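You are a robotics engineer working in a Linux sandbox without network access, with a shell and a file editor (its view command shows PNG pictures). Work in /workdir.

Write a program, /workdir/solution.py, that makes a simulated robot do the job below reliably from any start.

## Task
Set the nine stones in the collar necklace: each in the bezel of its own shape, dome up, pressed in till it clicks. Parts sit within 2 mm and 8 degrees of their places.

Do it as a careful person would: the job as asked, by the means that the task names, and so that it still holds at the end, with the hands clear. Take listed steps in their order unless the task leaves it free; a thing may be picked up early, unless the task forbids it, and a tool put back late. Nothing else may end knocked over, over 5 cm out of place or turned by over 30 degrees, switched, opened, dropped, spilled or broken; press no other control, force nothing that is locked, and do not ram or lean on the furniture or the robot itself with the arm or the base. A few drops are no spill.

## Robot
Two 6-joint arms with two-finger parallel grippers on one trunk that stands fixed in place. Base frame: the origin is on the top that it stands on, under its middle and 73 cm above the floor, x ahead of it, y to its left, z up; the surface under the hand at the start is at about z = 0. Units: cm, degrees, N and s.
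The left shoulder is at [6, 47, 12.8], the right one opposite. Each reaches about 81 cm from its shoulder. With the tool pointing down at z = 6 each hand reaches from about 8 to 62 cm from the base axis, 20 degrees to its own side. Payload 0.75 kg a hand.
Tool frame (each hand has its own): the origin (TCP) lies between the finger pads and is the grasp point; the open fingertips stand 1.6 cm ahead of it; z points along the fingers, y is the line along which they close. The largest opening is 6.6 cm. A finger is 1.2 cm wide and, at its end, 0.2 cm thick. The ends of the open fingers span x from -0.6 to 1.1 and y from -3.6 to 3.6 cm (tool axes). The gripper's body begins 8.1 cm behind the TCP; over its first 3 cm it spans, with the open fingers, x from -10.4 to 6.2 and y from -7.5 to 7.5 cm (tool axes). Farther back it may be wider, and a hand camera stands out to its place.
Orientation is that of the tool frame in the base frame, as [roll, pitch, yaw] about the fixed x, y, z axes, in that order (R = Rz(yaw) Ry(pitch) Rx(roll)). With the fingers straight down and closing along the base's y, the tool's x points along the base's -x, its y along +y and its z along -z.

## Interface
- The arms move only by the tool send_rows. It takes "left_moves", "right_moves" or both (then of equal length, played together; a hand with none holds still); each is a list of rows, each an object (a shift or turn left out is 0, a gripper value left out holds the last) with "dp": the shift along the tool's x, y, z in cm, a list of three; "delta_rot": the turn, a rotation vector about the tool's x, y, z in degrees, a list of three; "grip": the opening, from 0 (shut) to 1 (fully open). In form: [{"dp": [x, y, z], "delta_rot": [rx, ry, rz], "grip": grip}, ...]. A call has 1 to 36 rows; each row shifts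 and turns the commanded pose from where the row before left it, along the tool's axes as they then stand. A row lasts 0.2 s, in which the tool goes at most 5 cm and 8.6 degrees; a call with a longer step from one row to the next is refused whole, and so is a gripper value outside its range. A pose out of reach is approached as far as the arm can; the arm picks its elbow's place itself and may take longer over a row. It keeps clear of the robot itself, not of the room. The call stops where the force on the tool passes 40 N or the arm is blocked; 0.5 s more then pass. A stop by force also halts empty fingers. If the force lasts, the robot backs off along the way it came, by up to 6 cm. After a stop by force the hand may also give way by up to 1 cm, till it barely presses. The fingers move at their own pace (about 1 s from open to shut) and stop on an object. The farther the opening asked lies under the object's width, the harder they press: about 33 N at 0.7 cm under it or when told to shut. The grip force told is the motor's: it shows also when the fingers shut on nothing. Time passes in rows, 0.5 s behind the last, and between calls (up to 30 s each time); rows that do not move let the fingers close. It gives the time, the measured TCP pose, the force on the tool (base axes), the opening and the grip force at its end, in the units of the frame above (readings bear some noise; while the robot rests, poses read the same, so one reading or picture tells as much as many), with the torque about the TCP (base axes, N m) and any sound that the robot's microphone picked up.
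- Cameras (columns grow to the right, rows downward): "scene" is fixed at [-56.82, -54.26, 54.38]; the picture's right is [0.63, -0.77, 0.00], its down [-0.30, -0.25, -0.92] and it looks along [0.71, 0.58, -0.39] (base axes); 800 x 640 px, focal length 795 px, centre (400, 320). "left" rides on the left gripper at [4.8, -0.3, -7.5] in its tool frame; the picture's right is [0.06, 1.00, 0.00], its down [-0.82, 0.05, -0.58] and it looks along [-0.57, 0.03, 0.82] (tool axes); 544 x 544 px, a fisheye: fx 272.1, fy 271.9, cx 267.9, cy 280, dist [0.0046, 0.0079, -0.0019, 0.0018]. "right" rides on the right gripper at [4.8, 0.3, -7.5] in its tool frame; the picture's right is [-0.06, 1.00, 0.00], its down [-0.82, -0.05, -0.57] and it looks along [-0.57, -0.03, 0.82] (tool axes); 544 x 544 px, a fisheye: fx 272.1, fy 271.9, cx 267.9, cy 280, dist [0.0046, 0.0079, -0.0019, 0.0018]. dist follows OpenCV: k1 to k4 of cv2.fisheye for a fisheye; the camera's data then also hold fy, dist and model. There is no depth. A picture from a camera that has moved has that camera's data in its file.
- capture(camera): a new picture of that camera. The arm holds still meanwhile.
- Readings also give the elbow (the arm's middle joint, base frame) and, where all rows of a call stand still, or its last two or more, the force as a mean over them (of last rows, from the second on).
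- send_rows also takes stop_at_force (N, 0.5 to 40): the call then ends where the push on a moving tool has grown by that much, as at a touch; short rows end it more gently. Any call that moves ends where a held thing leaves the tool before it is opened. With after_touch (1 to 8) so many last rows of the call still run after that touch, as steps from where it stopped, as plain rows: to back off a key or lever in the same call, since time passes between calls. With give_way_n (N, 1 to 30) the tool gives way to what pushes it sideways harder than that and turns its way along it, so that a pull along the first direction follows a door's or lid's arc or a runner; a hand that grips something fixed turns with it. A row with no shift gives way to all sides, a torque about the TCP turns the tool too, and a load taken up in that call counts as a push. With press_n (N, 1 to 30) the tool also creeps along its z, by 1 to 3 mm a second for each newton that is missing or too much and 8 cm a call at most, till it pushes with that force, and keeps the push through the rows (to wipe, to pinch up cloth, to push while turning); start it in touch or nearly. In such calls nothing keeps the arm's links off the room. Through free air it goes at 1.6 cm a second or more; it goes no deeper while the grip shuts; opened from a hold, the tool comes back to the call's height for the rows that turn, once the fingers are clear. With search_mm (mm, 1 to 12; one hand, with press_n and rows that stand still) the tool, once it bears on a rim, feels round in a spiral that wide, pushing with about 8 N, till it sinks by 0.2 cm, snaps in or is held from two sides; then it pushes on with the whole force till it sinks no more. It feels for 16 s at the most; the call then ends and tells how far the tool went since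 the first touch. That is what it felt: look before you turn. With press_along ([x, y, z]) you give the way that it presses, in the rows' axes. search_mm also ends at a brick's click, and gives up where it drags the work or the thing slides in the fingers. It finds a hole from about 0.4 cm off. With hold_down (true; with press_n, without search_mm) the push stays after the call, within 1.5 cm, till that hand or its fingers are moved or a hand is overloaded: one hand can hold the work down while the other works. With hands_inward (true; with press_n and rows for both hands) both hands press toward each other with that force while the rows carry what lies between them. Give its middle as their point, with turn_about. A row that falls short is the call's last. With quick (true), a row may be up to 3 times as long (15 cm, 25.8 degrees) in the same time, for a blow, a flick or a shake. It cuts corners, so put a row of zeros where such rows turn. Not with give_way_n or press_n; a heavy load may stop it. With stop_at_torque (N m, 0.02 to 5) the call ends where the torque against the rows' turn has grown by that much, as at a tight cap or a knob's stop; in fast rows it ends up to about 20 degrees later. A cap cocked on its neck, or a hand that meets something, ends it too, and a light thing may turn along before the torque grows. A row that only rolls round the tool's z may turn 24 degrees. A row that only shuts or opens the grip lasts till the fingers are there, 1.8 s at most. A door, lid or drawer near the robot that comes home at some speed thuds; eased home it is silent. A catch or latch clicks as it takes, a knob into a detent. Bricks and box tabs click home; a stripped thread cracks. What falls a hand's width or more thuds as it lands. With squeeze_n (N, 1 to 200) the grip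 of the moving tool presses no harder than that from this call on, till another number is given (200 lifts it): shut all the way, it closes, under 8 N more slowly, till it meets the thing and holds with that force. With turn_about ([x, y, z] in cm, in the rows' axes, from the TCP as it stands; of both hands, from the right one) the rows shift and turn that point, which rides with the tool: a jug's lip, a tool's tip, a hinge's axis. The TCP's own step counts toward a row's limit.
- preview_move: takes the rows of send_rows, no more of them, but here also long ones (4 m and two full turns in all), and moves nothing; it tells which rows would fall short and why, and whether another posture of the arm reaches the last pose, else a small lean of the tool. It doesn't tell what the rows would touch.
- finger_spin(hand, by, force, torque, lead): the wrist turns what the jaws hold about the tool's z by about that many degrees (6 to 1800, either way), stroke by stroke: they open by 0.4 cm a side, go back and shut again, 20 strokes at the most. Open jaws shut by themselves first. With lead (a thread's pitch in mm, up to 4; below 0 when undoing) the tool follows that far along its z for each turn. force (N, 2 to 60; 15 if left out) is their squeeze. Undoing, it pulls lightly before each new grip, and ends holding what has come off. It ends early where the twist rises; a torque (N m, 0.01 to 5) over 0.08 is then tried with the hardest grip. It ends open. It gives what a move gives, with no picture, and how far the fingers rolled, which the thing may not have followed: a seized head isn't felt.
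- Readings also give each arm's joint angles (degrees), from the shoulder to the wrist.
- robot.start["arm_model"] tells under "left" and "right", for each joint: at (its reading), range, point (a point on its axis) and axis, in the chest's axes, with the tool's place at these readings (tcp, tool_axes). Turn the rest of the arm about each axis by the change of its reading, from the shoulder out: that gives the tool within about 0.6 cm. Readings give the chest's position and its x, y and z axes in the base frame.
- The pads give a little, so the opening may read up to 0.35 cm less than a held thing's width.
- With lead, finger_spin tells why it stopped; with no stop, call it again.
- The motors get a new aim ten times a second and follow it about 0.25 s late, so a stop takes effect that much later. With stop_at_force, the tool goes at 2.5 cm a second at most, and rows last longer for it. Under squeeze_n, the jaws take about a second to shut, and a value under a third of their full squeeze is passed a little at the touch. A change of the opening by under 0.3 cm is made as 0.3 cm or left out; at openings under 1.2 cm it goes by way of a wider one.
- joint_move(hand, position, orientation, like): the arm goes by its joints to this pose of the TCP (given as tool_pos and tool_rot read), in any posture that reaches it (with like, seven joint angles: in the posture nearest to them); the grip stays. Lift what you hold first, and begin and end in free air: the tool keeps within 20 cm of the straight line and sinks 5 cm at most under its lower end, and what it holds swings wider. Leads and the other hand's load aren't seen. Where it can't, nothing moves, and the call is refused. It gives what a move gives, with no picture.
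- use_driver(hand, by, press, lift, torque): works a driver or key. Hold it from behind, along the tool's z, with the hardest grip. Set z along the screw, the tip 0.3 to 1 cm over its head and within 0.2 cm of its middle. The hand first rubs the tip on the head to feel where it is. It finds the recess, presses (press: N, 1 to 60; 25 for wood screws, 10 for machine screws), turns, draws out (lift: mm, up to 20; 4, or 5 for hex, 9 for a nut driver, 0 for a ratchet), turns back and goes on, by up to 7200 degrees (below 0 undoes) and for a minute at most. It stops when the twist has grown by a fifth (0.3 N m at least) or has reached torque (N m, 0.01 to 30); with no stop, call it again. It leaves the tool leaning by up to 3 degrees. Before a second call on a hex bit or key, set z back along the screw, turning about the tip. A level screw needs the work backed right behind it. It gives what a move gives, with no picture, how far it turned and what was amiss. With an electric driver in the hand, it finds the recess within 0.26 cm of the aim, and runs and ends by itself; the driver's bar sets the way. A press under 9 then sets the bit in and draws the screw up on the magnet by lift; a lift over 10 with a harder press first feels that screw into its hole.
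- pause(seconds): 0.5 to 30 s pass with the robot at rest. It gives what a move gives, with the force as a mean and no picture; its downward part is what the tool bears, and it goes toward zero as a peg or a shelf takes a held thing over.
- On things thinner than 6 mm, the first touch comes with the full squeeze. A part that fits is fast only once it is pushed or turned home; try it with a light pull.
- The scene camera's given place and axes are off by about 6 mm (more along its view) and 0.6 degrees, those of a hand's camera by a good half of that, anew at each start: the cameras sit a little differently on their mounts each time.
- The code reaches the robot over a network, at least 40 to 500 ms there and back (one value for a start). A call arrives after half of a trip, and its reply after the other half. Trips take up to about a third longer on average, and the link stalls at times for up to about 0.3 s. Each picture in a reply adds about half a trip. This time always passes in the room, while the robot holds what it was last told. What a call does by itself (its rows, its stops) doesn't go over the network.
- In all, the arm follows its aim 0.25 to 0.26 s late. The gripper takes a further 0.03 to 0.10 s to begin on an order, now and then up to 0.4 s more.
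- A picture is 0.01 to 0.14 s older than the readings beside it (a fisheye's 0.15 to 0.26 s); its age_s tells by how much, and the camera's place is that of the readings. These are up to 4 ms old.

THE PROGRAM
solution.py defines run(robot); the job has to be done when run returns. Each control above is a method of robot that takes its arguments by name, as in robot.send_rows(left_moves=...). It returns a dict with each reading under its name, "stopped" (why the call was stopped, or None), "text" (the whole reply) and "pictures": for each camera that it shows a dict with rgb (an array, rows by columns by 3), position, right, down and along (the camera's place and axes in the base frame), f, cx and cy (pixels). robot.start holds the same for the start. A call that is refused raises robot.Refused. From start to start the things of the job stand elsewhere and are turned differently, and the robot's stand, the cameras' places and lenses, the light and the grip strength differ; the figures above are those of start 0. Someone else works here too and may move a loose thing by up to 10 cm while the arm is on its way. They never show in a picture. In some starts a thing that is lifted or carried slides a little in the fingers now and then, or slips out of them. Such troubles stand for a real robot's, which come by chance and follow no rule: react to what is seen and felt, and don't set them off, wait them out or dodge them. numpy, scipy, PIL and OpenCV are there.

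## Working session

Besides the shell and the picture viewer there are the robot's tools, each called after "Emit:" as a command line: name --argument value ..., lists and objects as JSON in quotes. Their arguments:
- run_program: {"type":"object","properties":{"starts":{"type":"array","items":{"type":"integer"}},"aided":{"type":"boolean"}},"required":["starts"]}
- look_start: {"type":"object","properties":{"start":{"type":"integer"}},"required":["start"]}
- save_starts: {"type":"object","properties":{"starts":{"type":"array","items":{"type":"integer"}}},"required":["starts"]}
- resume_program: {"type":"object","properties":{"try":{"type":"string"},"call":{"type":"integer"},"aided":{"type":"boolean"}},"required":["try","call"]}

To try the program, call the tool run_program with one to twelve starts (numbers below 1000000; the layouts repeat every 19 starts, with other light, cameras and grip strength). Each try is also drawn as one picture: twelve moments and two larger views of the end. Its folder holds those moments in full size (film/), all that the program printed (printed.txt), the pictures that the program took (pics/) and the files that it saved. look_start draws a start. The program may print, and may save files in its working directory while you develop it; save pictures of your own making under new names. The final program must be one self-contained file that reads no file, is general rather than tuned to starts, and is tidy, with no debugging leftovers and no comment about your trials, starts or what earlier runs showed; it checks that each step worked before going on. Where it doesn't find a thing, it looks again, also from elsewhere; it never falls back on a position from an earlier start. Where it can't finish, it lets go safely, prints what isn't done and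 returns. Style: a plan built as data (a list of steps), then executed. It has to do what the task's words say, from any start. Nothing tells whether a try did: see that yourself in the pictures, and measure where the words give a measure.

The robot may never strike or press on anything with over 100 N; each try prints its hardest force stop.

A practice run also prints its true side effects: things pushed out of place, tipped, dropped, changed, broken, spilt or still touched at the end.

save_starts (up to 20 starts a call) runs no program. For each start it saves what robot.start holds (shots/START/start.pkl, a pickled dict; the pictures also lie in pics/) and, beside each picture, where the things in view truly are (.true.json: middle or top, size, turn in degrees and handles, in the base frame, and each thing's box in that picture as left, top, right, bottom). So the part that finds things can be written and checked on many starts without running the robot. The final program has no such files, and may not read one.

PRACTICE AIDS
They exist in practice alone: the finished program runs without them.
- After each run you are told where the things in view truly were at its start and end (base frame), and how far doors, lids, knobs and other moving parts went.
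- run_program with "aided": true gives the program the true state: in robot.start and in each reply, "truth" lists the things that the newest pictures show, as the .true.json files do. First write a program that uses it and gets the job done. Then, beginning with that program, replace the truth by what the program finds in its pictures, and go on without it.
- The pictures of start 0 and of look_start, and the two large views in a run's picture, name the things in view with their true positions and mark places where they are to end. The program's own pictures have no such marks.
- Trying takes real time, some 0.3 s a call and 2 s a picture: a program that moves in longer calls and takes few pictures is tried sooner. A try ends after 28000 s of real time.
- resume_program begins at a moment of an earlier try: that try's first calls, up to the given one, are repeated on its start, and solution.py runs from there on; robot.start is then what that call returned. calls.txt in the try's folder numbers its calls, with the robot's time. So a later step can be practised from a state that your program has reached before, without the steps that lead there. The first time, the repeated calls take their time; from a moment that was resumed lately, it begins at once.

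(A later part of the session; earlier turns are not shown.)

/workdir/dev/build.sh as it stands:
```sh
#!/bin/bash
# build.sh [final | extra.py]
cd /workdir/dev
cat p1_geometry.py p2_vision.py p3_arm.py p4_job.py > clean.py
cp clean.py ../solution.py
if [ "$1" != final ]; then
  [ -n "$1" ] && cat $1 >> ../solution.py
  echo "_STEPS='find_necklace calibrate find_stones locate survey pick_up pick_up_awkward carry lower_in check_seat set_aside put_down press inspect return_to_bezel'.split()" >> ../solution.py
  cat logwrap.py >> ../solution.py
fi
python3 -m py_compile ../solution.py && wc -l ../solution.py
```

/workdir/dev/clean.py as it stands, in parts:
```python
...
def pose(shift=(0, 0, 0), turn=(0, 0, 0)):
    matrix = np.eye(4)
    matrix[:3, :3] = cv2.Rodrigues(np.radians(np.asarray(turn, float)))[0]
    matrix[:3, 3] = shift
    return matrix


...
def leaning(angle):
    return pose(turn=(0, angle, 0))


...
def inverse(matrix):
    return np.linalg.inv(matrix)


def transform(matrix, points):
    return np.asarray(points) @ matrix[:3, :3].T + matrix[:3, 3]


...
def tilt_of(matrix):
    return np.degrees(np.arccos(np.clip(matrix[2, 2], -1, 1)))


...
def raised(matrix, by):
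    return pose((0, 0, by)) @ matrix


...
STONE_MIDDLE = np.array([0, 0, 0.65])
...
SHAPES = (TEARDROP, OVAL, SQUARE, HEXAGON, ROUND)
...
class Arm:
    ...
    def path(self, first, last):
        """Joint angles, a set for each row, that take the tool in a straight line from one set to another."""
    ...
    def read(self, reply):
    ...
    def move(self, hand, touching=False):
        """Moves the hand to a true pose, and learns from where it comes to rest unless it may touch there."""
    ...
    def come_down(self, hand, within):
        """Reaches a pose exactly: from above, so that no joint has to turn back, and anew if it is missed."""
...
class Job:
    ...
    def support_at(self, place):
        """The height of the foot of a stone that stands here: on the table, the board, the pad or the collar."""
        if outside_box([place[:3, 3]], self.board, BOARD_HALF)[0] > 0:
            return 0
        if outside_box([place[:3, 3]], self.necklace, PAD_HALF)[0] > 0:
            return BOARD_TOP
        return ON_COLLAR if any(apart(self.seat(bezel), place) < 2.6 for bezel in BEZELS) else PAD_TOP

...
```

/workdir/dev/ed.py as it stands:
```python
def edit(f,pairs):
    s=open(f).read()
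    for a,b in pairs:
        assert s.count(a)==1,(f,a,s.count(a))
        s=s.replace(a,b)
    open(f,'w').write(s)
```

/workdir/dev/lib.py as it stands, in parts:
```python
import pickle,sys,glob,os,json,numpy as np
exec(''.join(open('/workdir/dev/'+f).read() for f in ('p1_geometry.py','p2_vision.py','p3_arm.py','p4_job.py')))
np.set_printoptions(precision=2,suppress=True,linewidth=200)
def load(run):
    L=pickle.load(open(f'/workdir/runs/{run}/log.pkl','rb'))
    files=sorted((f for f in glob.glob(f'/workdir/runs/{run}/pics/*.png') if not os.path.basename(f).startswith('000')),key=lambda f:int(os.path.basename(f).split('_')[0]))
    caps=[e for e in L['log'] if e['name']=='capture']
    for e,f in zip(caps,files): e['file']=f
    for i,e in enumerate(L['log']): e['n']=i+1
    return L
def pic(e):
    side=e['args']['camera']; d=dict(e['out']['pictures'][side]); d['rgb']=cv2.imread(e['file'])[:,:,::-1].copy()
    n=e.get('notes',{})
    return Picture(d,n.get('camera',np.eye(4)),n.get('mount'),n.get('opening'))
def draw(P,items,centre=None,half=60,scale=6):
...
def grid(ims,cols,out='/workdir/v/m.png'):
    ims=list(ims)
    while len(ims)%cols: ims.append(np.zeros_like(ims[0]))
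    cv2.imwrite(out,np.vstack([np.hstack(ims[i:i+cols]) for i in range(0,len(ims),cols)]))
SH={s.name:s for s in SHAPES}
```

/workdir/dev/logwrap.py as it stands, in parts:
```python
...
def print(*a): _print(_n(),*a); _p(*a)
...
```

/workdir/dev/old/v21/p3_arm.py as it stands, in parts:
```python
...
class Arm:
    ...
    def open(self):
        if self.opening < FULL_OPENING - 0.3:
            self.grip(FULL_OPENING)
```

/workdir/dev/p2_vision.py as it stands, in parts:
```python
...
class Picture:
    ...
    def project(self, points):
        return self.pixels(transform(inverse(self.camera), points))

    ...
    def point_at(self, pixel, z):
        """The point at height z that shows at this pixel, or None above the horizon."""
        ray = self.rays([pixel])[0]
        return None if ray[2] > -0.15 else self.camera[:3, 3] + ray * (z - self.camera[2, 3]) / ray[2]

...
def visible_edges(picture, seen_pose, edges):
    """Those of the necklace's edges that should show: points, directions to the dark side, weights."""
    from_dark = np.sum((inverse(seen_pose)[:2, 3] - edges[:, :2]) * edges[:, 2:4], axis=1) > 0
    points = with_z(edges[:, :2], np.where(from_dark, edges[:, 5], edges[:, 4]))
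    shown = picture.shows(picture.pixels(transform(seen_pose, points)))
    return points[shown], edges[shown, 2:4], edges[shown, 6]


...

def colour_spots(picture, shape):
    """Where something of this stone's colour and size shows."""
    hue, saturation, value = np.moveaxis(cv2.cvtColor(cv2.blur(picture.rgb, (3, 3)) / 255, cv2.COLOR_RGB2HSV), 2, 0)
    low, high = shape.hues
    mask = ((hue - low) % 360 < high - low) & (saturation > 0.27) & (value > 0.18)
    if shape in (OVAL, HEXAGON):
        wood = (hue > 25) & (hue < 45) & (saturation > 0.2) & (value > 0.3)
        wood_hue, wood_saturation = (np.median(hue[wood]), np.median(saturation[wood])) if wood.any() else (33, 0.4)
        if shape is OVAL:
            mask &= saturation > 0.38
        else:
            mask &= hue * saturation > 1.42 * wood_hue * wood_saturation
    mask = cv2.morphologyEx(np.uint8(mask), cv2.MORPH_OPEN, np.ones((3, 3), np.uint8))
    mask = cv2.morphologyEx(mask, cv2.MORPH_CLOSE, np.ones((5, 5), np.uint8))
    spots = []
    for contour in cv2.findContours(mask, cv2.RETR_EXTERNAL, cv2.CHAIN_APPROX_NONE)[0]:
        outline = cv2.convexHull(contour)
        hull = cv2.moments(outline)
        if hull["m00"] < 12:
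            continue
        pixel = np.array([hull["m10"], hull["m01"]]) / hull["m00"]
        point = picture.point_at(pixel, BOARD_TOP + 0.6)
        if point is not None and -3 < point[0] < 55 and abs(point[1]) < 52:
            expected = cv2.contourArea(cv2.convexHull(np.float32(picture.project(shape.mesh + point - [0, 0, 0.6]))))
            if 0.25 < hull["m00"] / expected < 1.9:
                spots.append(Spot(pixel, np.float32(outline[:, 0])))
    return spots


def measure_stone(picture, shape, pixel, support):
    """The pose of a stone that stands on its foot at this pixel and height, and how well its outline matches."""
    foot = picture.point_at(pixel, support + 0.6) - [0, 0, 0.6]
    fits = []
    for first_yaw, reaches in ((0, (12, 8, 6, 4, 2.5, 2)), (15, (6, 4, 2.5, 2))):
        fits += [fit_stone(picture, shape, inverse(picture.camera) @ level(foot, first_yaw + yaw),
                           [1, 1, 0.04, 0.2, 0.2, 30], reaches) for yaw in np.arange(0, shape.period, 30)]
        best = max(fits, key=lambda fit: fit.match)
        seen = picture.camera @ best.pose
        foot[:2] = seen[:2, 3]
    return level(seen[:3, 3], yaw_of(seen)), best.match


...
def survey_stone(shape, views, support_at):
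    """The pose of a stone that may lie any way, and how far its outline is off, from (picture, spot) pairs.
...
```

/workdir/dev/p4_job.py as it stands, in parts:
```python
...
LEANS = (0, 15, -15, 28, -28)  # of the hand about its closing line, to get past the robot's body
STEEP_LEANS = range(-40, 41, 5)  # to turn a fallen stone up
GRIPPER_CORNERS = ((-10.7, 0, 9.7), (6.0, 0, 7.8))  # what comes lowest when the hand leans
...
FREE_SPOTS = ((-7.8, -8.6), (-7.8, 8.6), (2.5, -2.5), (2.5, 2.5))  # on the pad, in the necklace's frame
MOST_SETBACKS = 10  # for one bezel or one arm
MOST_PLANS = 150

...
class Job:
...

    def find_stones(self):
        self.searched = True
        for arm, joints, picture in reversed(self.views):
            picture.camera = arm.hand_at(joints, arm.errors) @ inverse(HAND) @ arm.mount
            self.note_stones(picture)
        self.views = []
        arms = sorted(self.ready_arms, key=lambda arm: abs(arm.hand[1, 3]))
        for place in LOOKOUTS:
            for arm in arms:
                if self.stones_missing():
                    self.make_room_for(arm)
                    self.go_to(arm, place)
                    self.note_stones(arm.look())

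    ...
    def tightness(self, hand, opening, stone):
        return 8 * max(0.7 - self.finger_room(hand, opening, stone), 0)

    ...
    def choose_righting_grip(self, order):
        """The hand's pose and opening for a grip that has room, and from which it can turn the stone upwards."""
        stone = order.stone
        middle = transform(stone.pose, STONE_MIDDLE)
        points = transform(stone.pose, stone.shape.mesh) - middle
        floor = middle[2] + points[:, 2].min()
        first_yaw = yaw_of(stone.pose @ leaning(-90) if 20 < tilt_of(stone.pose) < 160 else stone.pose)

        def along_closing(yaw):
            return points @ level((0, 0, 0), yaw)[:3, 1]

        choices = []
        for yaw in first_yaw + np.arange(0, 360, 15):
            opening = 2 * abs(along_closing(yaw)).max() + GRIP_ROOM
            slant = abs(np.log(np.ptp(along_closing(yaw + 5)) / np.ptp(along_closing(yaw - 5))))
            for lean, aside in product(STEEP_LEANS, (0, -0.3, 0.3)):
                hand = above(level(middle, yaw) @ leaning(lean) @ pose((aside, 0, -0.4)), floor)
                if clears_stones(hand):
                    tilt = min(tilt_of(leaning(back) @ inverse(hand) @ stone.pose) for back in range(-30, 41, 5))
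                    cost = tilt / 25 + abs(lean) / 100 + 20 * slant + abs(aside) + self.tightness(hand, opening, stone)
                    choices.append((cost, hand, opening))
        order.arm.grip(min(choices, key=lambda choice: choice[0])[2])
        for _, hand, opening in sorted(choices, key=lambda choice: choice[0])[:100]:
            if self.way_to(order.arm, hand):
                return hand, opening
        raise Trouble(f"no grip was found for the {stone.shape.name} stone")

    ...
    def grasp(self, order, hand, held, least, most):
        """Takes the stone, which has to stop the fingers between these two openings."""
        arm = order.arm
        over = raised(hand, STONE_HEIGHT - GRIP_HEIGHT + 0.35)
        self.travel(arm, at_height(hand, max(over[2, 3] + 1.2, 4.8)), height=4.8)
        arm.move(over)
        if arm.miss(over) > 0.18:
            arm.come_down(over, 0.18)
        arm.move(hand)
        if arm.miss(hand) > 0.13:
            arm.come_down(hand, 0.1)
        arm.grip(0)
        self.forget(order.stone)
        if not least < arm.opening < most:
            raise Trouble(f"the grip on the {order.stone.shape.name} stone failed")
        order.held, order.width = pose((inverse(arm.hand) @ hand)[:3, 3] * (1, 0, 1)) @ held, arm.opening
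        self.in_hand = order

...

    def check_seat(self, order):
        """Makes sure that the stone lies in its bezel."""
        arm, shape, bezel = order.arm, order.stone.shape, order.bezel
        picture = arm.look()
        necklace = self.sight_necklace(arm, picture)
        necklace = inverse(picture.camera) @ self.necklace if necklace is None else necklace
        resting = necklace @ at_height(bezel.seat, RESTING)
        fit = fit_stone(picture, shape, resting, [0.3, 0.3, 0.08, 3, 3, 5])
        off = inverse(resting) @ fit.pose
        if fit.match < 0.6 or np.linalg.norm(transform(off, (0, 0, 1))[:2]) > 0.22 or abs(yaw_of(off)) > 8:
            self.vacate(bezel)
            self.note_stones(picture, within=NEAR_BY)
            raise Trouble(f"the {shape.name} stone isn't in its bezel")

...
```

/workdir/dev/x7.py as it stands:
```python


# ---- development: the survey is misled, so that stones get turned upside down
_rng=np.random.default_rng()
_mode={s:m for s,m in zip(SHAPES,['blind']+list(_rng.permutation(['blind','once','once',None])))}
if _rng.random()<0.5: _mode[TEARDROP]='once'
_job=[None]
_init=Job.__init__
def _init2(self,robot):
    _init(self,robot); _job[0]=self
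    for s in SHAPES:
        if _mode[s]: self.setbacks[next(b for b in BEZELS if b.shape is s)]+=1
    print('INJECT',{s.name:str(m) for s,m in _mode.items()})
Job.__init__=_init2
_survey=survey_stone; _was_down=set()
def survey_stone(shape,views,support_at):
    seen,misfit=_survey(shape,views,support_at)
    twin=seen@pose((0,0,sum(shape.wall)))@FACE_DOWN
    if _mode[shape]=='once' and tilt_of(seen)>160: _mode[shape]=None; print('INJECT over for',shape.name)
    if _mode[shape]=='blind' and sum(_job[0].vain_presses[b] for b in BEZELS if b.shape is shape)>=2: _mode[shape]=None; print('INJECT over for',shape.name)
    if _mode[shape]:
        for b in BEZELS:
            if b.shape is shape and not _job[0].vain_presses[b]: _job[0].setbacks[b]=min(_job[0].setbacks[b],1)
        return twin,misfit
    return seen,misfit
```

View /workdir/v/m.png

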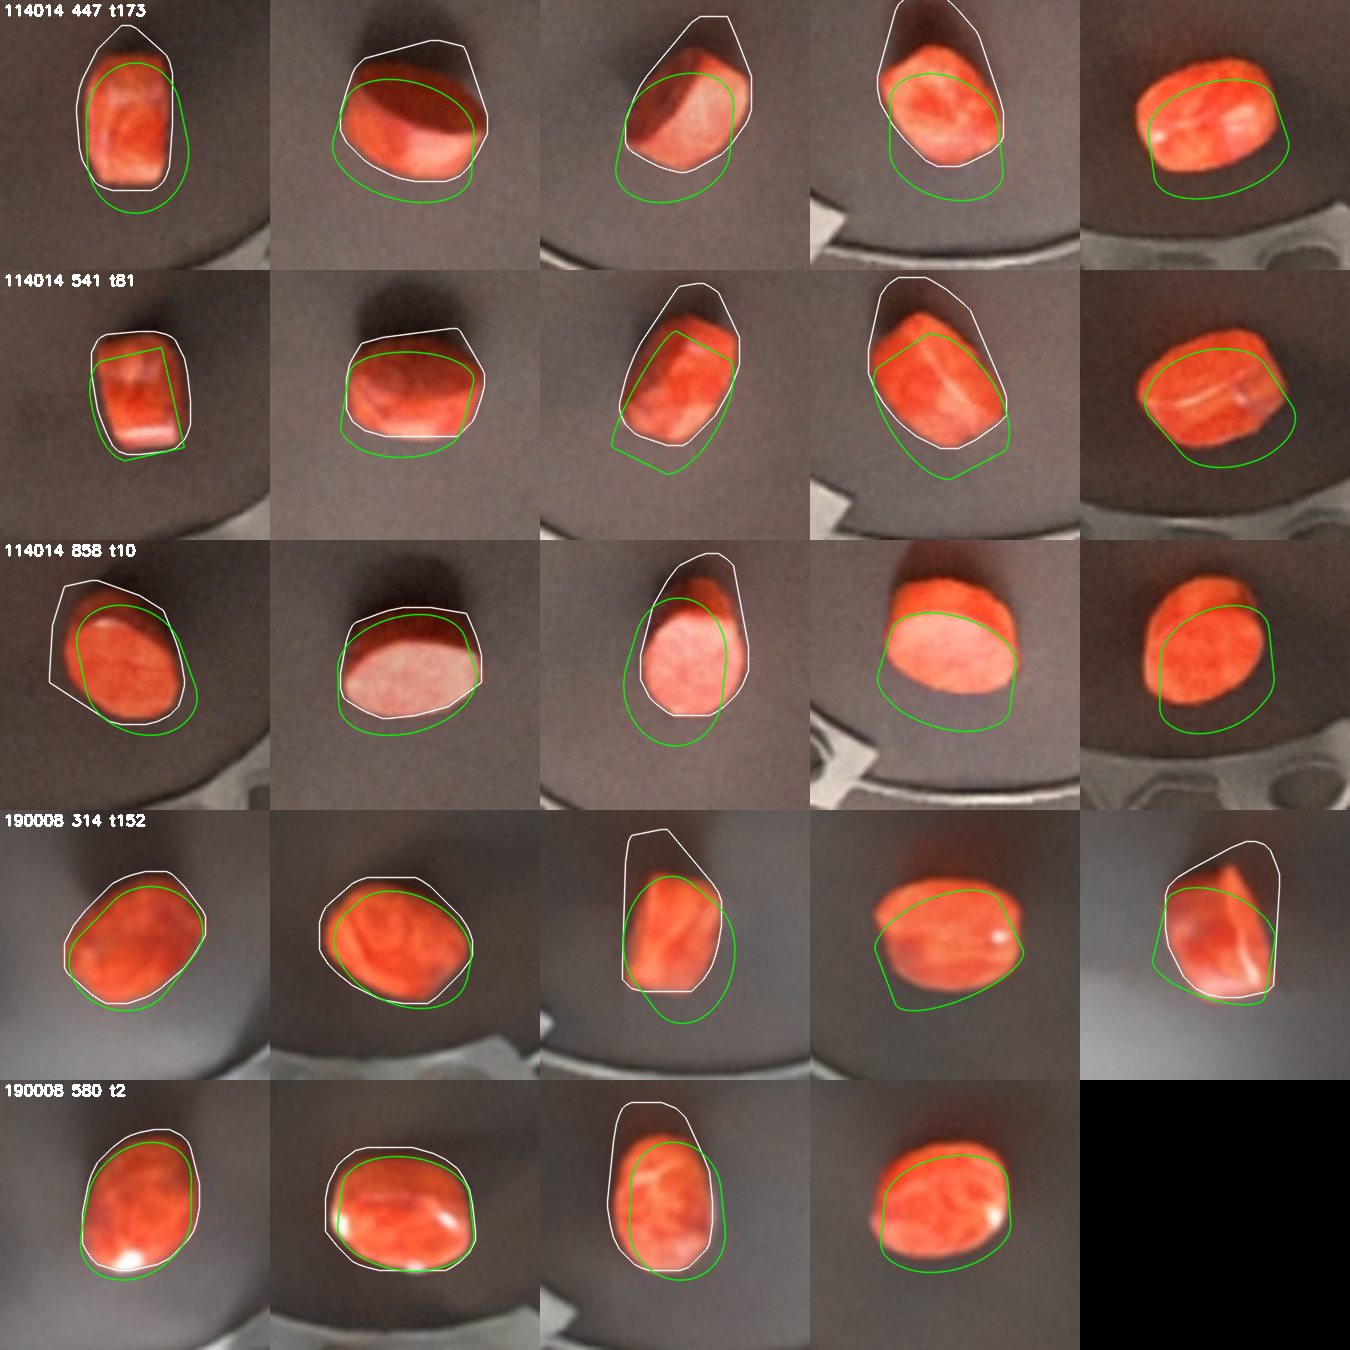

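```bash
cd /workdir && for r in 19001 190008 114014; do echo == $r; grep -A400 "survey teardrop" runs/026_start$r/trace.txt | awk '/^survey tear/{print substr($0,1,90)} /STEP pick_up_awkward  tear/{f=1} /STEP survey/{f=0} f&&(/grip 0.00/||/held/||/touch/||/lean/&&/err/&&0){print substr($0,1,150)}' | head -48; done 2>/dev/null | head -110
```

```text
== 19001
survey teardrop 5 views; middle [ 33.8  -22.45   1.12] tilt 178 towards 65 misfit 0.022
   #53 t=86 r grip 0.00 moved [ 0.01 -0.01 -0.  ] w 2.48 32.8
    held [   0.34    0.02    0.78   21.77 -162.42   -0.31]
   #54 t=88 r grip 0.00 moved [0. 0. 0.] w 2.48 33.4
   #61 t=99 r touch [26.01 -8.5   3.88] -177 lean 40 err [ 0.01 -0.06  0.05 -0.32  0.06  0.2 ] F [0.2 1.4 2.2] w 2.48
survey teardrop 4 views; middle [27.03 -8.62  2.79] tilt 179 towards 134 misfit 0.017
   #96 t=154 r grip 0.00 moved [ 0.01 -0.09 -0.01] w 3.14 32.9
    held [   0.1     0.01    0.85 -106.69 -107.02   35.23]
   #97 t=155 r grip 0.00 moved [0. 0. 0.] w 3.14 32.3
   #103 t=164 r touch [25.8  -8.52  3.25] -76 lean 40 err [-0.   -0.04  0.02 -0.03  0.17 -0.49] F [ 0.2 -0.3  3.5] w 3.14
survey teardrop 4 views; middle [26.26 -8.71  3.36] tilt 88 towards 101 misfit 0.027
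   #134 t=210 r grip 0.00 moved [ 0.   -0.   -0.02] w 3.04 32.7
    held [  0.5    0.     0.11 -51.87 -34.2  103.83]
   #135 t=211 r grip 0.00 moved [ 0.   -0.01  0.  ] w 3.04 33.7
   #142 t=222 r touch [25.55 -3.22  2.87] -78 lean 40 err [-0.01  0.09  0.14  0.29  0.14 -0.11] F [-3.6 -4.   3.1] w 3.04
survey teardrop 4 views; middle [25.73 -3.63  3.07] tilt 179 towards -176 misfit 0.032
   #174 t=271 r grip 0.00 moved [ 0.11 -0.01  0.02] w 2.48 33.7
    held [   0.28   -0.01    0.82 -170.41    0.34   55.84]
   #175 t=272 r grip 0.00 moved [ 0. -0.  0.] w 2.48 32.9
   #184 t=287 r touch [25.71 -8.57  3.74] 33 lean 40 err [ 0.01  0.07 -0.03  0.01  0.1   0.16] F [1.3 1.2 2.4] w 2.48
survey teardrop 4 views; middle [ 24.99 -10.1    3.17] tilt 3 towards -82 misfit 0.024
   #252 t=388 r grip 0.00 moved [-0.08  0.02 -0.01] w 3.14 32.9
    held [ 0.01  0.   -0.32  0.    0.   90.  ]
   #253 t=389 r grip 0.00 moved [0. 0. 0.] w 3.14 32.4
   #260 t=398 r touch [25.61 -3.51  2.65] -88 err [ 0.01  0.03  0.13 -0.07 -0.17 -0.09] F [0.5 0.5 6.9] w 3.14
survey teardrop 4 views; middle [25.66 -3.57  3.03] tilt 179 towards 143 misfit 0.033
   #292 t=446 r grip 0.00 moved [0.02 0.   0.  ] w 2.48 33.6
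    held [   0.34   -0.01    0.84 -170.55    0.36   55.28]
   #293 t=447 r grip 0.00 moved [ 0.   -0.01  0.  ] w 2.48 32.6
   #300 t=458 r touch [25.62 -8.52  3.78] 2 lean 40 err [-0.09 -0.    0.09  0.04  0.46  0.19] F [0.6 1.2 2.4] w 2.48
survey teardrop 4 views; middle [24.05 -8.57  3.06] tilt 178 towards 4 misfit 0.030
   #333 t=501 r grip 0.00 moved [0.03 0.03 0.  ] w 2.48 32.5
    held [   0.35    0.      0.93    0.05 -143.25    0.14]
   #334 t=502 r grip 0.00 moved [-0. -0.  0.] w 2.48 33.2
   #341 t=514 r touch [26.03 -8.52  3.62] 180 lean 40 err [-0.01  0.    0.07  0.06  0.04 -0.05] F [ 1.  -1.6  2.7] w 2.48
survey teardrop 4 views; middle [27.75 -8.02  3.09] tilt 178 towards -97 misfit 0.035
   #372 t=560 r grip 0.00 moved [ 0.04  0.01 -0.03] w 3.14 32.8
    held [   0.35   -0.01    0.9   106.29 -106.74  -36.  ]
   #373 t=560 r grip 0.00 moved [-0. -0.  0.] w 3.14 32.4
   #380 t=572 r touch [25.86 -8.71  3.36] 109 lean 40 err [ 0.02 -0.13  0.04 -0.13 -0.14  0.18] F [0.8 2.5 2.2] w 3.14
survey teardrop 4 views; middle [26.66 -9.91  3.07] tilt 179 towards -19 misfit 0.029
   #412 t=621 r grip 0.00 moved [-0.05  0.03 -0.02] w 3.14 33.7
    held [   0.18    0.      0.92  106.86 -106.69  -34.07]
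   #413 t=622 r grip 0.00 moved [0. 0. 0.] w 3.14 32.8
   #419 t=632 r touch [25.87 -8.58  3.25] 137 lean 40 err [ 0.01 -0.01  0.11 -0.09 -0.31 -0.16] F [0.7 2.4 5.1] w 3.14
survey teardrop 4 views; middle [27.03 -9.3   3.11] tilt 179 towards -149 misfit 0.037
   #453 t=687 r grip 0.00 moved [-0.04  0.04 -0.08] w 3.14 32.8
    held [   0.38    0.01    0.88 -106.78 -107.42   35.7 ]
== 190008
survey teardrop 5 views; middle [ 22.28 -12.27   1.36] tilt 179 towards 37 misfit 0.019
   #1359 t=1966 r grip 0.00 moved [-0.01 -0.    0.  ] w 2.48 24.2
    held [   0.18    0.      0.84    0.01 -149.29    0.03]
   #1360 t=1967 r grip 0.00 moved [-0. -0. -0.] w 2.48 24.2
   #1367 t=1978 r touch [24.78  6.87  3.65] -145 lean 40 err [ 0.08  0.13  0.37  0.38 -0.21  0.11] F [ 0.8 -1.9  3.8] w 2.48
survey teardrop 4 views; middle [22.22  5.56  3.11] tilt 179 towards 9 misfit 0.025
   #1400 t=2030 l grip 0.00 moved [-0.04 -0.02 -0.03] w 2.49 23.9
    held [   0.27   -0.      0.76 -171.11    0.09   55.29]
   #1401 t=2031 l grip 0.00 moved [ 0.01  0.   -0.  ] w 2.49 24.4
   #1410 t=2045 l touch [24.79  6.86  3.78] -157 lean 40 err [ 0.04  0.08  0.08  0.41 -0.28 -0.55] F [-0.1  3.9  3.8] w 2.48
survey teardrop 4 views; middle [26.2   7.27  3.14] tilt 179 towards -177 misfit 0.023
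   #1443 t=2100 l grip 0.00 moved [ 0.   -0.01 -0.02] w 2.48 23.9
    held [   0.26   -0.      0.8    -0.11 -144.09   -0.33]
   #1444 t=2100 l grip 0.00 moved [ 0.01  0.01 -0.  ] w 2.48 24.0
   #1451 t=2112 l touch [24.65  6.81  3.67] 19 lean 40 err [-0.11  0.03  0.07  0.54  0.46  0.95] F [ 0.6 -0.6  1.9] w 2.48
survey teardrop 5 views; middle [22.64  6.35  3.23] tilt 3 towards -133 misfit 0.028
   #1524 t=2220 l grip 0.00 moved [ 0.02 -0.   -0.01] w 3.16 24.5
    held [ -0.05   0.    -0.4   -0.    -0.   -90.  ]
   #1525 t=2221 l grip 0.00 moved [0. 0. 0.] w 3.16 24.2
   #1534 t=2233 l touch [24.73  6.89  2.73] 91 err [-0.01 -0.03  0.12 -0.11  0.14  0.19] F [0.7 0.2 7.9] w 3.16
survey teardrop 4 views; middle [24.7   6.8   3.12] tilt 176 towards 94 misfit 0.026
   #1573 t=2288 l grip 0.00 moved [-0.02 -0.01 -0.04] w 3.16 23.8
    held [   0.47    0.01    0.83 -104.54 -104.86   38.03]
   #1574 t=2289 l grip 0.00 moved [-0.  0.  0.] w 3.16 23.9
   #1584 t=2305 l touch [24.74  7.09  3.45] -92 lean 40 err [-0.04  0.03  0.07  0.22  0.64 -0.73] F [ 0.6 -3.   6. ] w 3.16
survey teardrop 4 views; middle [25.01  8.21  3.11] tilt 179 towards -141 misfit 0.027
   #1622 t=2367 l grip 0.00 moved [ 0.01  0.05 -0.04] w 3.16 24.3
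    held [   0.22   -0.01    0.82  106.62 -106.88  -35.19]
   #1623 t=2368 l grip 0.00 moved [-0.  0.  0.] w 3.16 24.8
   #1630 t=2379 l touch [24.7   6.79  3.35] 62 lean 40 err [ 0.04 -0.05  0.16  0.46  0.87  0.98] F [-0.2 -0.3  3. ] w 3.16
survey teardrop 5 views; middle [24.39  5.38  3.11] tilt 179 towards 75 misfit 0.024
   #1673 t=2438 l grip 0.00 moved [-0.03 -0.04 -0.04] w 3.16 23.6
    held [   0.4    -0.      0.84 -106.47 -106.37   34.7 ]
   #1674 t=2439 l grip 0.00 moved [ 0.03 -0.03  0.02] w 3.16 24.5
   #1687 t=2460 l touch [24.76  7.05  3.44] -96 lean 40 err [-0.07  0.07 -0.04  0.35  0.36 -0.29] F [ 1.3 -0.7  5.8] w 3.16
survey teardrop 4 views; middle [24.99  6.6   3.52] tilt 91 towards 88 misfit 0.023
   #1729 t=2525 l grip 0.00 moved [ 0.    0.04 -0.09] w 3.07 23.9
    held [  0.74   0.     0.04 -53.37 -36.94 100.51]
   #1730 t=2526 l grip 0.00 moved [-0.  0.  0.] w 3.07 24.3
   #1740 t=2542 l touch [24.74  7.25  3.08] -90 lean 40 err [-0.17  0.19  0.02  0.39  0.83 -0.67] F [-0.4 -1.3  5.7] w 3.07
survey teardrop 4 views; middle [24.55  6.9   3.04] tilt 1 towards -40 misfit 0.017
== 114014
survey teardrop 5 views; middle [ 33.3  -21.3    1.27] tilt 180 towards 107 misfit 0.014
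   #54 t=79 r grip 0.00 moved [ 0.06  0.09 -0.03] w 3.15 27.4
    held [   0.15   -0.      0.86  113.26 -113.37  -25.76]
   #55 t=80 r grip 0.00 moved [ 0.   -0.01 -0.  ] w 3.15 27.0
   #62 t=90 r touch [25.72 -8.05  3.39] -38 lean 40 err [-0.05 -0.04  0.05 -0.25  0.36 -0.15] F [ 0.4 -1.2  3.3] w 3.15
survey teardrop 5 views; middle [24.74 -7.79  2.87] tilt 179 towards 20 misfit 0.014
   #97 t=131 r grip 0.00 moved [-0.02 -0.02 -0.05] w 3.15 27.5
    held [   0.14    0.      0.76 -106.95 -107.16   34.68]
   #98 t=132 r grip 0.00 moved [ 0. -0.  0.] w 3.15 26.6
   #106 t=143 r touch [25.75 -8.08  3.35] 166 lean 40 err [-0.05 -0.05  0.11 -0.32  0.18  0.02] F [-1.4 -0.7  4.6] w 3.15
survey teardrop 4 views; middle [25.3  -8.36  3.51] tilt 89 towards -14 misfit 0.022
   #137 t=182 r grip 0.00 moved [-0.04 -0.04 -0.14] w 3.04 26.7
    held [  0.41   0.     0.04 -51.84 -35.19 102.21]
   #138 t=182 r grip 0.00 moved [ 0. -0. -0.] w 3.04 27.1
   #144 t=191 r touch [25.96 -8.13  2.87] 166 lean 40 err [ 0.07 -0.05  0.14 -0.45 -0.11  0.08] F [-0.9 -0.1  4.9] w 3.04
survey teardrop 5 views; middle [25.54 -8.09  3.14] tilt 179 towards 140 misfit 0.024
   #180 t=243 r grip 0.00 moved [-0.02  0.01 -0.07] w 3.15 26.8
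    held [   0.32   -0.01    0.85  107.07 -107.33  -34.6 ]
```

```bash
cd /workdir/dev && mkdir -p old/v23 && cp p[1-4]_*.py old/v23/ && python3 - <<'EOF'
from ed import edit
edit('p2_vision.py',[
('''    mask = cv2.morphologyEx(np.uint8(mask), cv2.MORPH_OPEN, np.ones((3, 3), np.uint8))
''','''    strength = mask * saturation * value
    mask &= strength > 0.3 * ndimage.maximum_filter(strength, 41)  # not the glow that it casts
    mask = cv2.morphologyEx(np.uint8(mask), cv2.MORPH_OPEN, np.ones((3, 3), np.uint8))
'''),
])
EOF
cd ..; cat > dev/h7.py <<'EOF'
# old against new colour spots, on the logged surveys
import sys
sys.path.insert(0,'/workdir/dev')
from lib import *
new_spots=colour_spots
src=open('/workdir/dev/old/v23/p2_vision.py').read(); exec(src[src.index('def colour_spots'):src.index('def measure_stone')]); old_spots=colour_spots
out=[]
for run in sys.argv[2:]:
    L=load(run); log=L['log']; J=Job.__new__(Job); J.board=None
    for i,e in enumerate(log):
        nt=e.get('notes',{})
        if nt.get('necklace') is not None:
            J.necklace=nt['necklace']
            if J.board is None: J.board=nt['necklace']
        for name,p,m,v in e.get('surveys',[]):
            caps=[];k=i
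            while log[k]['tag']=='survey':
                if log[k]['name']=='capture': caps.append(log[k])
                k-=1
            Ps=[pic(c) for c in caps[:5][::-1]]; res=[]
            for f in (old_spots,new_spots):
                views=[]
                for P in Ps:
                    px=P.project(transform(p,STONE_MIDDLE))
                    views+=[(P,s) for s in sorted(f(P,SH[name]),key=lambda s:np.linalg.norm(s.pixel-px))[:1] if np.linalg.norm(s.pixel-px)<45]
                if len(views)<2: res.append((len(views),np.eye(4),1,0)); continue
                q,mm=survey_stone(SH[name],views,J.support_at)
                res.append((len(views),q,mm,transform(q,SH[name].mesh)[:,2].min()-J.support_at(q@pose(STONE_MIDDLE))))
            out.append((run,e['n'],name,res))
pickle.dump(out,open(sys.argv[1],'wb'))
EOF
export OMP_NUM_THREADS=1 OPENBLAS_NUM_THREADS=1
(time python3 dev/h7.py /tmp/h7a.pkl $(cd runs; ls -d 026_* 024_* 025_*)) 2>&1 | tail -4 &
(time python3 dev/h7.py /tmp/h7b.pkl $(cd runs; ls -d 021_* 020_start[158])) 2>&1 | tail -4; wait
cat > dev/h8.py <<'EOF'
import sys
sys.path.insert(0,'/workdir/dev')
from lib import *
D=pickle.load(open('/tmp/h7a.pkl','rb'))+pickle.load(open('/tmp/h7b.pkl','rb'))
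for s in SH:
    d=[x for x in D if x[2]==s]
    print(s,len(d),'misfit pct 50/90/100',*[np.percentile([x[3][k][2] for x in d],[50,90,100]).round(3)*1000 for k in (0,1)],'|low| 50/90',*[np.percentile([abs(x[3][k][3]) for x in d],[50,90]) for k in (0,1)])
for run,n,name,(a,b) in D:
    if np.degrees(np.arccos(np.clip(a[1][:3,2]@b[1][:3,2],-1,1)))>12 or abs(a[2]-b[2])>0.008 or a[0]!=b[0] or b[2]>0.045:
        print(run[:3],run[9:],n,name[:4],' -> '.join('%dv t%3.0f mis %.3f low %+.2f'%(x[0],tilt_of(x[1]),x[2],x[3]) for x in (a,b)))
EOF
python3 dev/h8.py
```

```text
real	2m41.477s
user	2m26.675s
sys	0m0.852s

real	3m12.249s
user	2m55.567s
sys	0m1.265s
teardrop 60 misfit pct 50/90/100 [24. 32. 49.] [25. 33. 51.] |low| 50/90 [0.06 0.14] [0.07 0.15]
oval 62 misfit pct 50/90/100 [37. 57. 61.] [24. 33. 44.] |low| 50/90 [0.12 0.72] [0.06 0.19]
square 35 misfit pct 50/90/100 [20. 29. 33.] [21. 30. 37.] |low| 50/90 [0.04 0.09] [0.05 0.1 ]
hexagonal 55 misfit pct 50/90/100 [22. 31. 44.] [22. 31. 44.] |low| 50/90 [0.05 0.12] [0.05 0.11]
round 59 misfit pct 50/90/100 [18. 25. 33.] [18. 25. 33.] |low| 50/90 [0.05 0.13] [0.05 0.13]
026 114014 447 oval 4v t  7 mis 0.059 low +0.93 -> 5v t 93 mis 0.024 low -0.02
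026 114014 495 oval 4v t  1 mis 0.045 low +0.44 -> 5v t  2 mis 0.013 low +0.02
026 114014 541 oval 4v t 99 mis 0.054 low +0.49 -> 5v t 92 mis 0.030 low -0.05
026 114014 587 oval 4v t 15 mis 0.054 low +0.83 -> 5v t179 mis 0.025 low -0.03
026 114014 635 oval 4v t 86 mis 0.055 low +0.53 -> 5v t 91 mis 0.029 low +0.01
026 114014 678 oval 3v t  1 mis 0.051 low +1.43 -> 5v t178 mis 0.027 low -0.02
026 114014 737 oval 3v t  2 mis 0.058 low +1.18 -> 5v t178 mis 0.027 low -0.03
026 114014 781 oval 4v t 86 mis 0.061 low +0.74 -> 5v t 91 mis 0.026 low +0.03
026 114014 815 oval 3v t132 mis 0.042 low +0.04 -> 4v t130 mis 0.025 low -0.07
026 114014 858 oval 3v t170 mis 0.051 low +0.57 -> 5v t174 mis 0.025 low -0.04
026 190008 314 oval 4v t 28 mis 0.055 low +0.33 -> 5v t 92 mis 0.028 low -0.03
026 190008 363 oval 4v t165 mis 0.057 low +0.34 -> 5v t176 mis 0.027 low -0.04
026 190008 406 oval 4v t 94 mis 0.061 low +1.16 -> 5v t 90 mis 0.022 low +0.08
026 190008 441 oval 2v t 84 mis 0.052 low +0.47 -> 4v t 89 mis 0.021 low +0.10
026 190008 481 oval 4v t  4 mis 0.058 low +0.88 -> 4v t  1 mis 0.020 low +0.10
026 190008 515 oval 4v t 11 mis 0.060 low +0.47 -> 4v t  1 mis 0.018 low +0.05
026 190008 554 oval 3v t  2 mis 0.039 low +0.12 -> 4v t  1 mis 0.016 low +0.03
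026 190008 580 oval 3v t  2 mis 0.043 low +0.23 -> 4v t  3 mis 0.017 low +0.04
026 190008 606 oval 3v t  5 mis 0.041 low +0.17 -> 4v t  1 mis 0.020 low +0.06
026 190008 632 oval 3v t  3 mis 0.041 low +0.12 -> 4v t  1 mis 0.020 low +0.07
026 190008 658 oval 3v t  6 mis 0.041 low +0.13 -> 4v t  1 mis 0.018 low +0.04
026 190008 684 oval 3v t  5 mis 0.042 low +0.19 -> 4v t  0 mis 0.021 low +0.08
026 190008 1478 tear 5v t  3 mis 0.028 low +0.14 -> 5v t177 mis 0.029 low -0.12
020 1 804 oval 4v t 97 mis 0.047 low -0.21 -> 4v t 93 mis 0.035 low -0.15
020 1 844 oval 4v t  2 mis 0.027 low -0.05 -> 4v t  2 mis 0.017 low -0.09
021 1 112 oval 4v t  4 mis 0.047 low +0.05 -> 4v t  1 mis 0.033 low +0.02
021 1 598 oval 4v t111 mis 0.042 low -0.05 -> 4v t 72 mis 0.030 low -0.28
021 1 639 oval 4v t171 mis 0.049 low +0.07 -> 4v t172 mis 0.031 low -0.16
021 1 680 oval 4v t 98 mis 0.048 low +0.20 -> 4v t 95 mis 0.030 low -0.22
021 1 721 oval 4v t  2 mis 0.034 low +0.05 -> 4v t  1 mis 0.015 low -0.09
021 13 65 tear 4v t  1 mis 0.049 low -0.07 -> 4v t  1 mis 0.051 low -0.08
```

```bash
cd /workdir/dev && python3 - <<'EOF'
from ed import edit
edit('p4_job.py',[
('STEEP_LEANS = range(-40, 41, 5)','STEEP_LEANS = range(-40, 46, 5)'),
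('MOST_SETBACKS = 10 ','MOST_SETBACKS = 15 '),
('MOST_PLANS = 150','MOST_PLANS = 120'),
('''        """The hand's pose and opening for a grip that has room, and from which it can turn the stone upwards."""
''','''        """The hand's pose and opening for a grip that has room, and from which it can turn the stone upwards
        and lay it down on a broad side."""
'''),
('''                    tilt = min(tilt_of(leaning(back) @ inverse(hand) @ stone.pose) for back in range(-30, 41, 5))
                    cost = tilt / 25 + abs(lean) / 100 + 20 * slant + abs(aside) + self.tightness(hand, opening, stone)
                    choices.append((cost, hand, opening))
''','''                    turned = min((leaning(back) @ inverse(hand) @ stone.pose for back in STEEP_LEANS[2:]), key=tilt_of)
                    cost = tilt_of(turned) / 25 + np.ptp(stone.shape.mesh @ turned[2, :3]) + abs(lean) / 100
                    cost += 20 * slant + abs(aside) + self.tightness(hand, opening, stone)
                    choices.append((cost, hand, opening))
'''),
('''        arm = order.arm
        hand = order.spot @ inverse(order.held)
        arm.come_down(raised(hand, 0.4), 0.15)
        arm.move(raised(hand, -0.05), touching=True)
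''','''        """Lowers the stone till it touches, and lets go."""
        arm, hand = order.arm, order.spot @ inverse(order.held)
        arm.move(raised(hand, 1.1), touching=True)
        untouched = arm.upward_force
        for height in (0.5, 0.15, -0.1, -0.3):
            if arm.upward_force < untouched + 3.5:
                arm.move(raised(hand, height), touching=True)
'''),
])
EOF
awk 'length>120' p*.py; cd ..; cat > dev/h9.py <<'EOF'
import sys
sys.path.insert(0,'/workdir/dev')
from lib import *
new_spots=colour_spots
src=open('/workdir/dev/old/v23/p2_vision.py').read(); exec(src[src.index('def colour_spots'):src.index('def measure_stone')]); old_spots=colour_spots
C=Counter()
for run in sys.argv[1:]:
    L=load(run); log=L['log']
    for e in log:
        nt=e.get('notes',{})
        if e['name']=='capture' and 'camera' in nt and e['tag'] in ('find_stones','locate','inspect','check_seat'):
            P=pic(e)
            for s in SHAPES:
                a,b=old_spots(P,s),new_spots(P,s); C['all']+=len(a)
                for tag,x,y in (('lost',a,b),('gained',b,a)):
                    for p in x:
                        if not any(np.linalg.norm(p.pixel-q.pixel)<8 for q in y):
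                            C[tag]+=1; w=P.point_at(p.pixel,2); print(run,e['n'],e['tag'],s.name,tag,p.pixel.round(),w[:2].round(1),'area %.0f'%cv2.contourArea(p.outline))
print(C)
EOF
export OMP_NUM_THREADS=1 OPENBLAS_NUM_THREADS=1
python3 dev/h9.py $(cd runs; ls -d 017_start10[0-7] ) | tail -25 & python3 dev/h9.py $(cd runs; ls -d 017_start10[89] 017_start11* 025_* 024_start114014) >/tmp/o2; wait; tail -25 /tmp/o2
```

```text
Counter({'all': 475})
024_start114014 342 check_seat oval lost [92. 30.] [19.2 -9.4] area 384
025_start114014 102 locate teardrop lost [ 96. 339.] [15.1 -4.8] area 193
025_start114014 102 locate oval lost [112. 320.] [17.2 -7.6] area 229
Counter({'all': 775, 'lost': 3})
```

```bash
cd /workdir && python3 - <<'EOF'
import sys
sys.path.insert(0,'/workdir/dev')
from lib import *
ims=[]
for run,n,px in (('024_start114014',342,(92,30)),('025_start114014',102,(104,330))):
    P=pic(load(run)['log'][n-1]); ims.append(draw(P,[(np.array([px],float),(0,255,0),'dots')],px,70,3))
grid(ims,2)
EOF
cd dev; ./build.sh x7.py
```

```text
1653 ../solution.py
```

View /workdir/v/m.png

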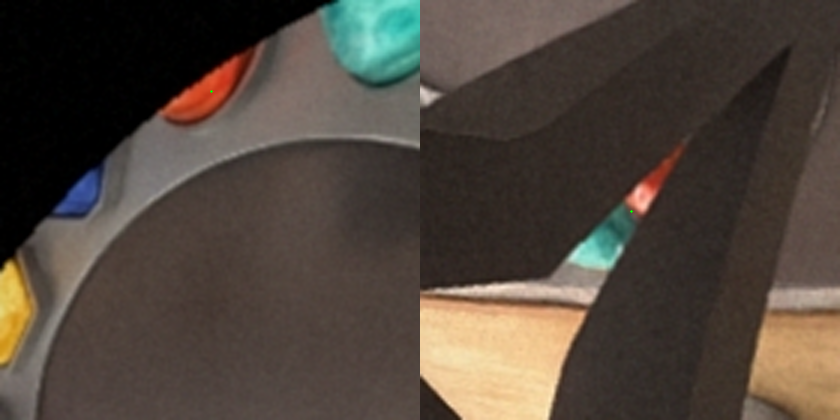

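```bash
cd /workdir/dev && python3 - <<'EOF'
s=open('x7.py').read()
a=s.index('_mode={'); b=s.index('_job=[None]')
s=s[:a]+"_mode={s:m for s,m in zip(SHAPES,[_rng.choice(['blind','once']),'once']+list(_rng.permutation(['blind',None,None])))}\n"+s[b:]
open('x7.py','w').write(s)
EOF
./build.sh x7.py
```

```text
1652 ../solution.py
```

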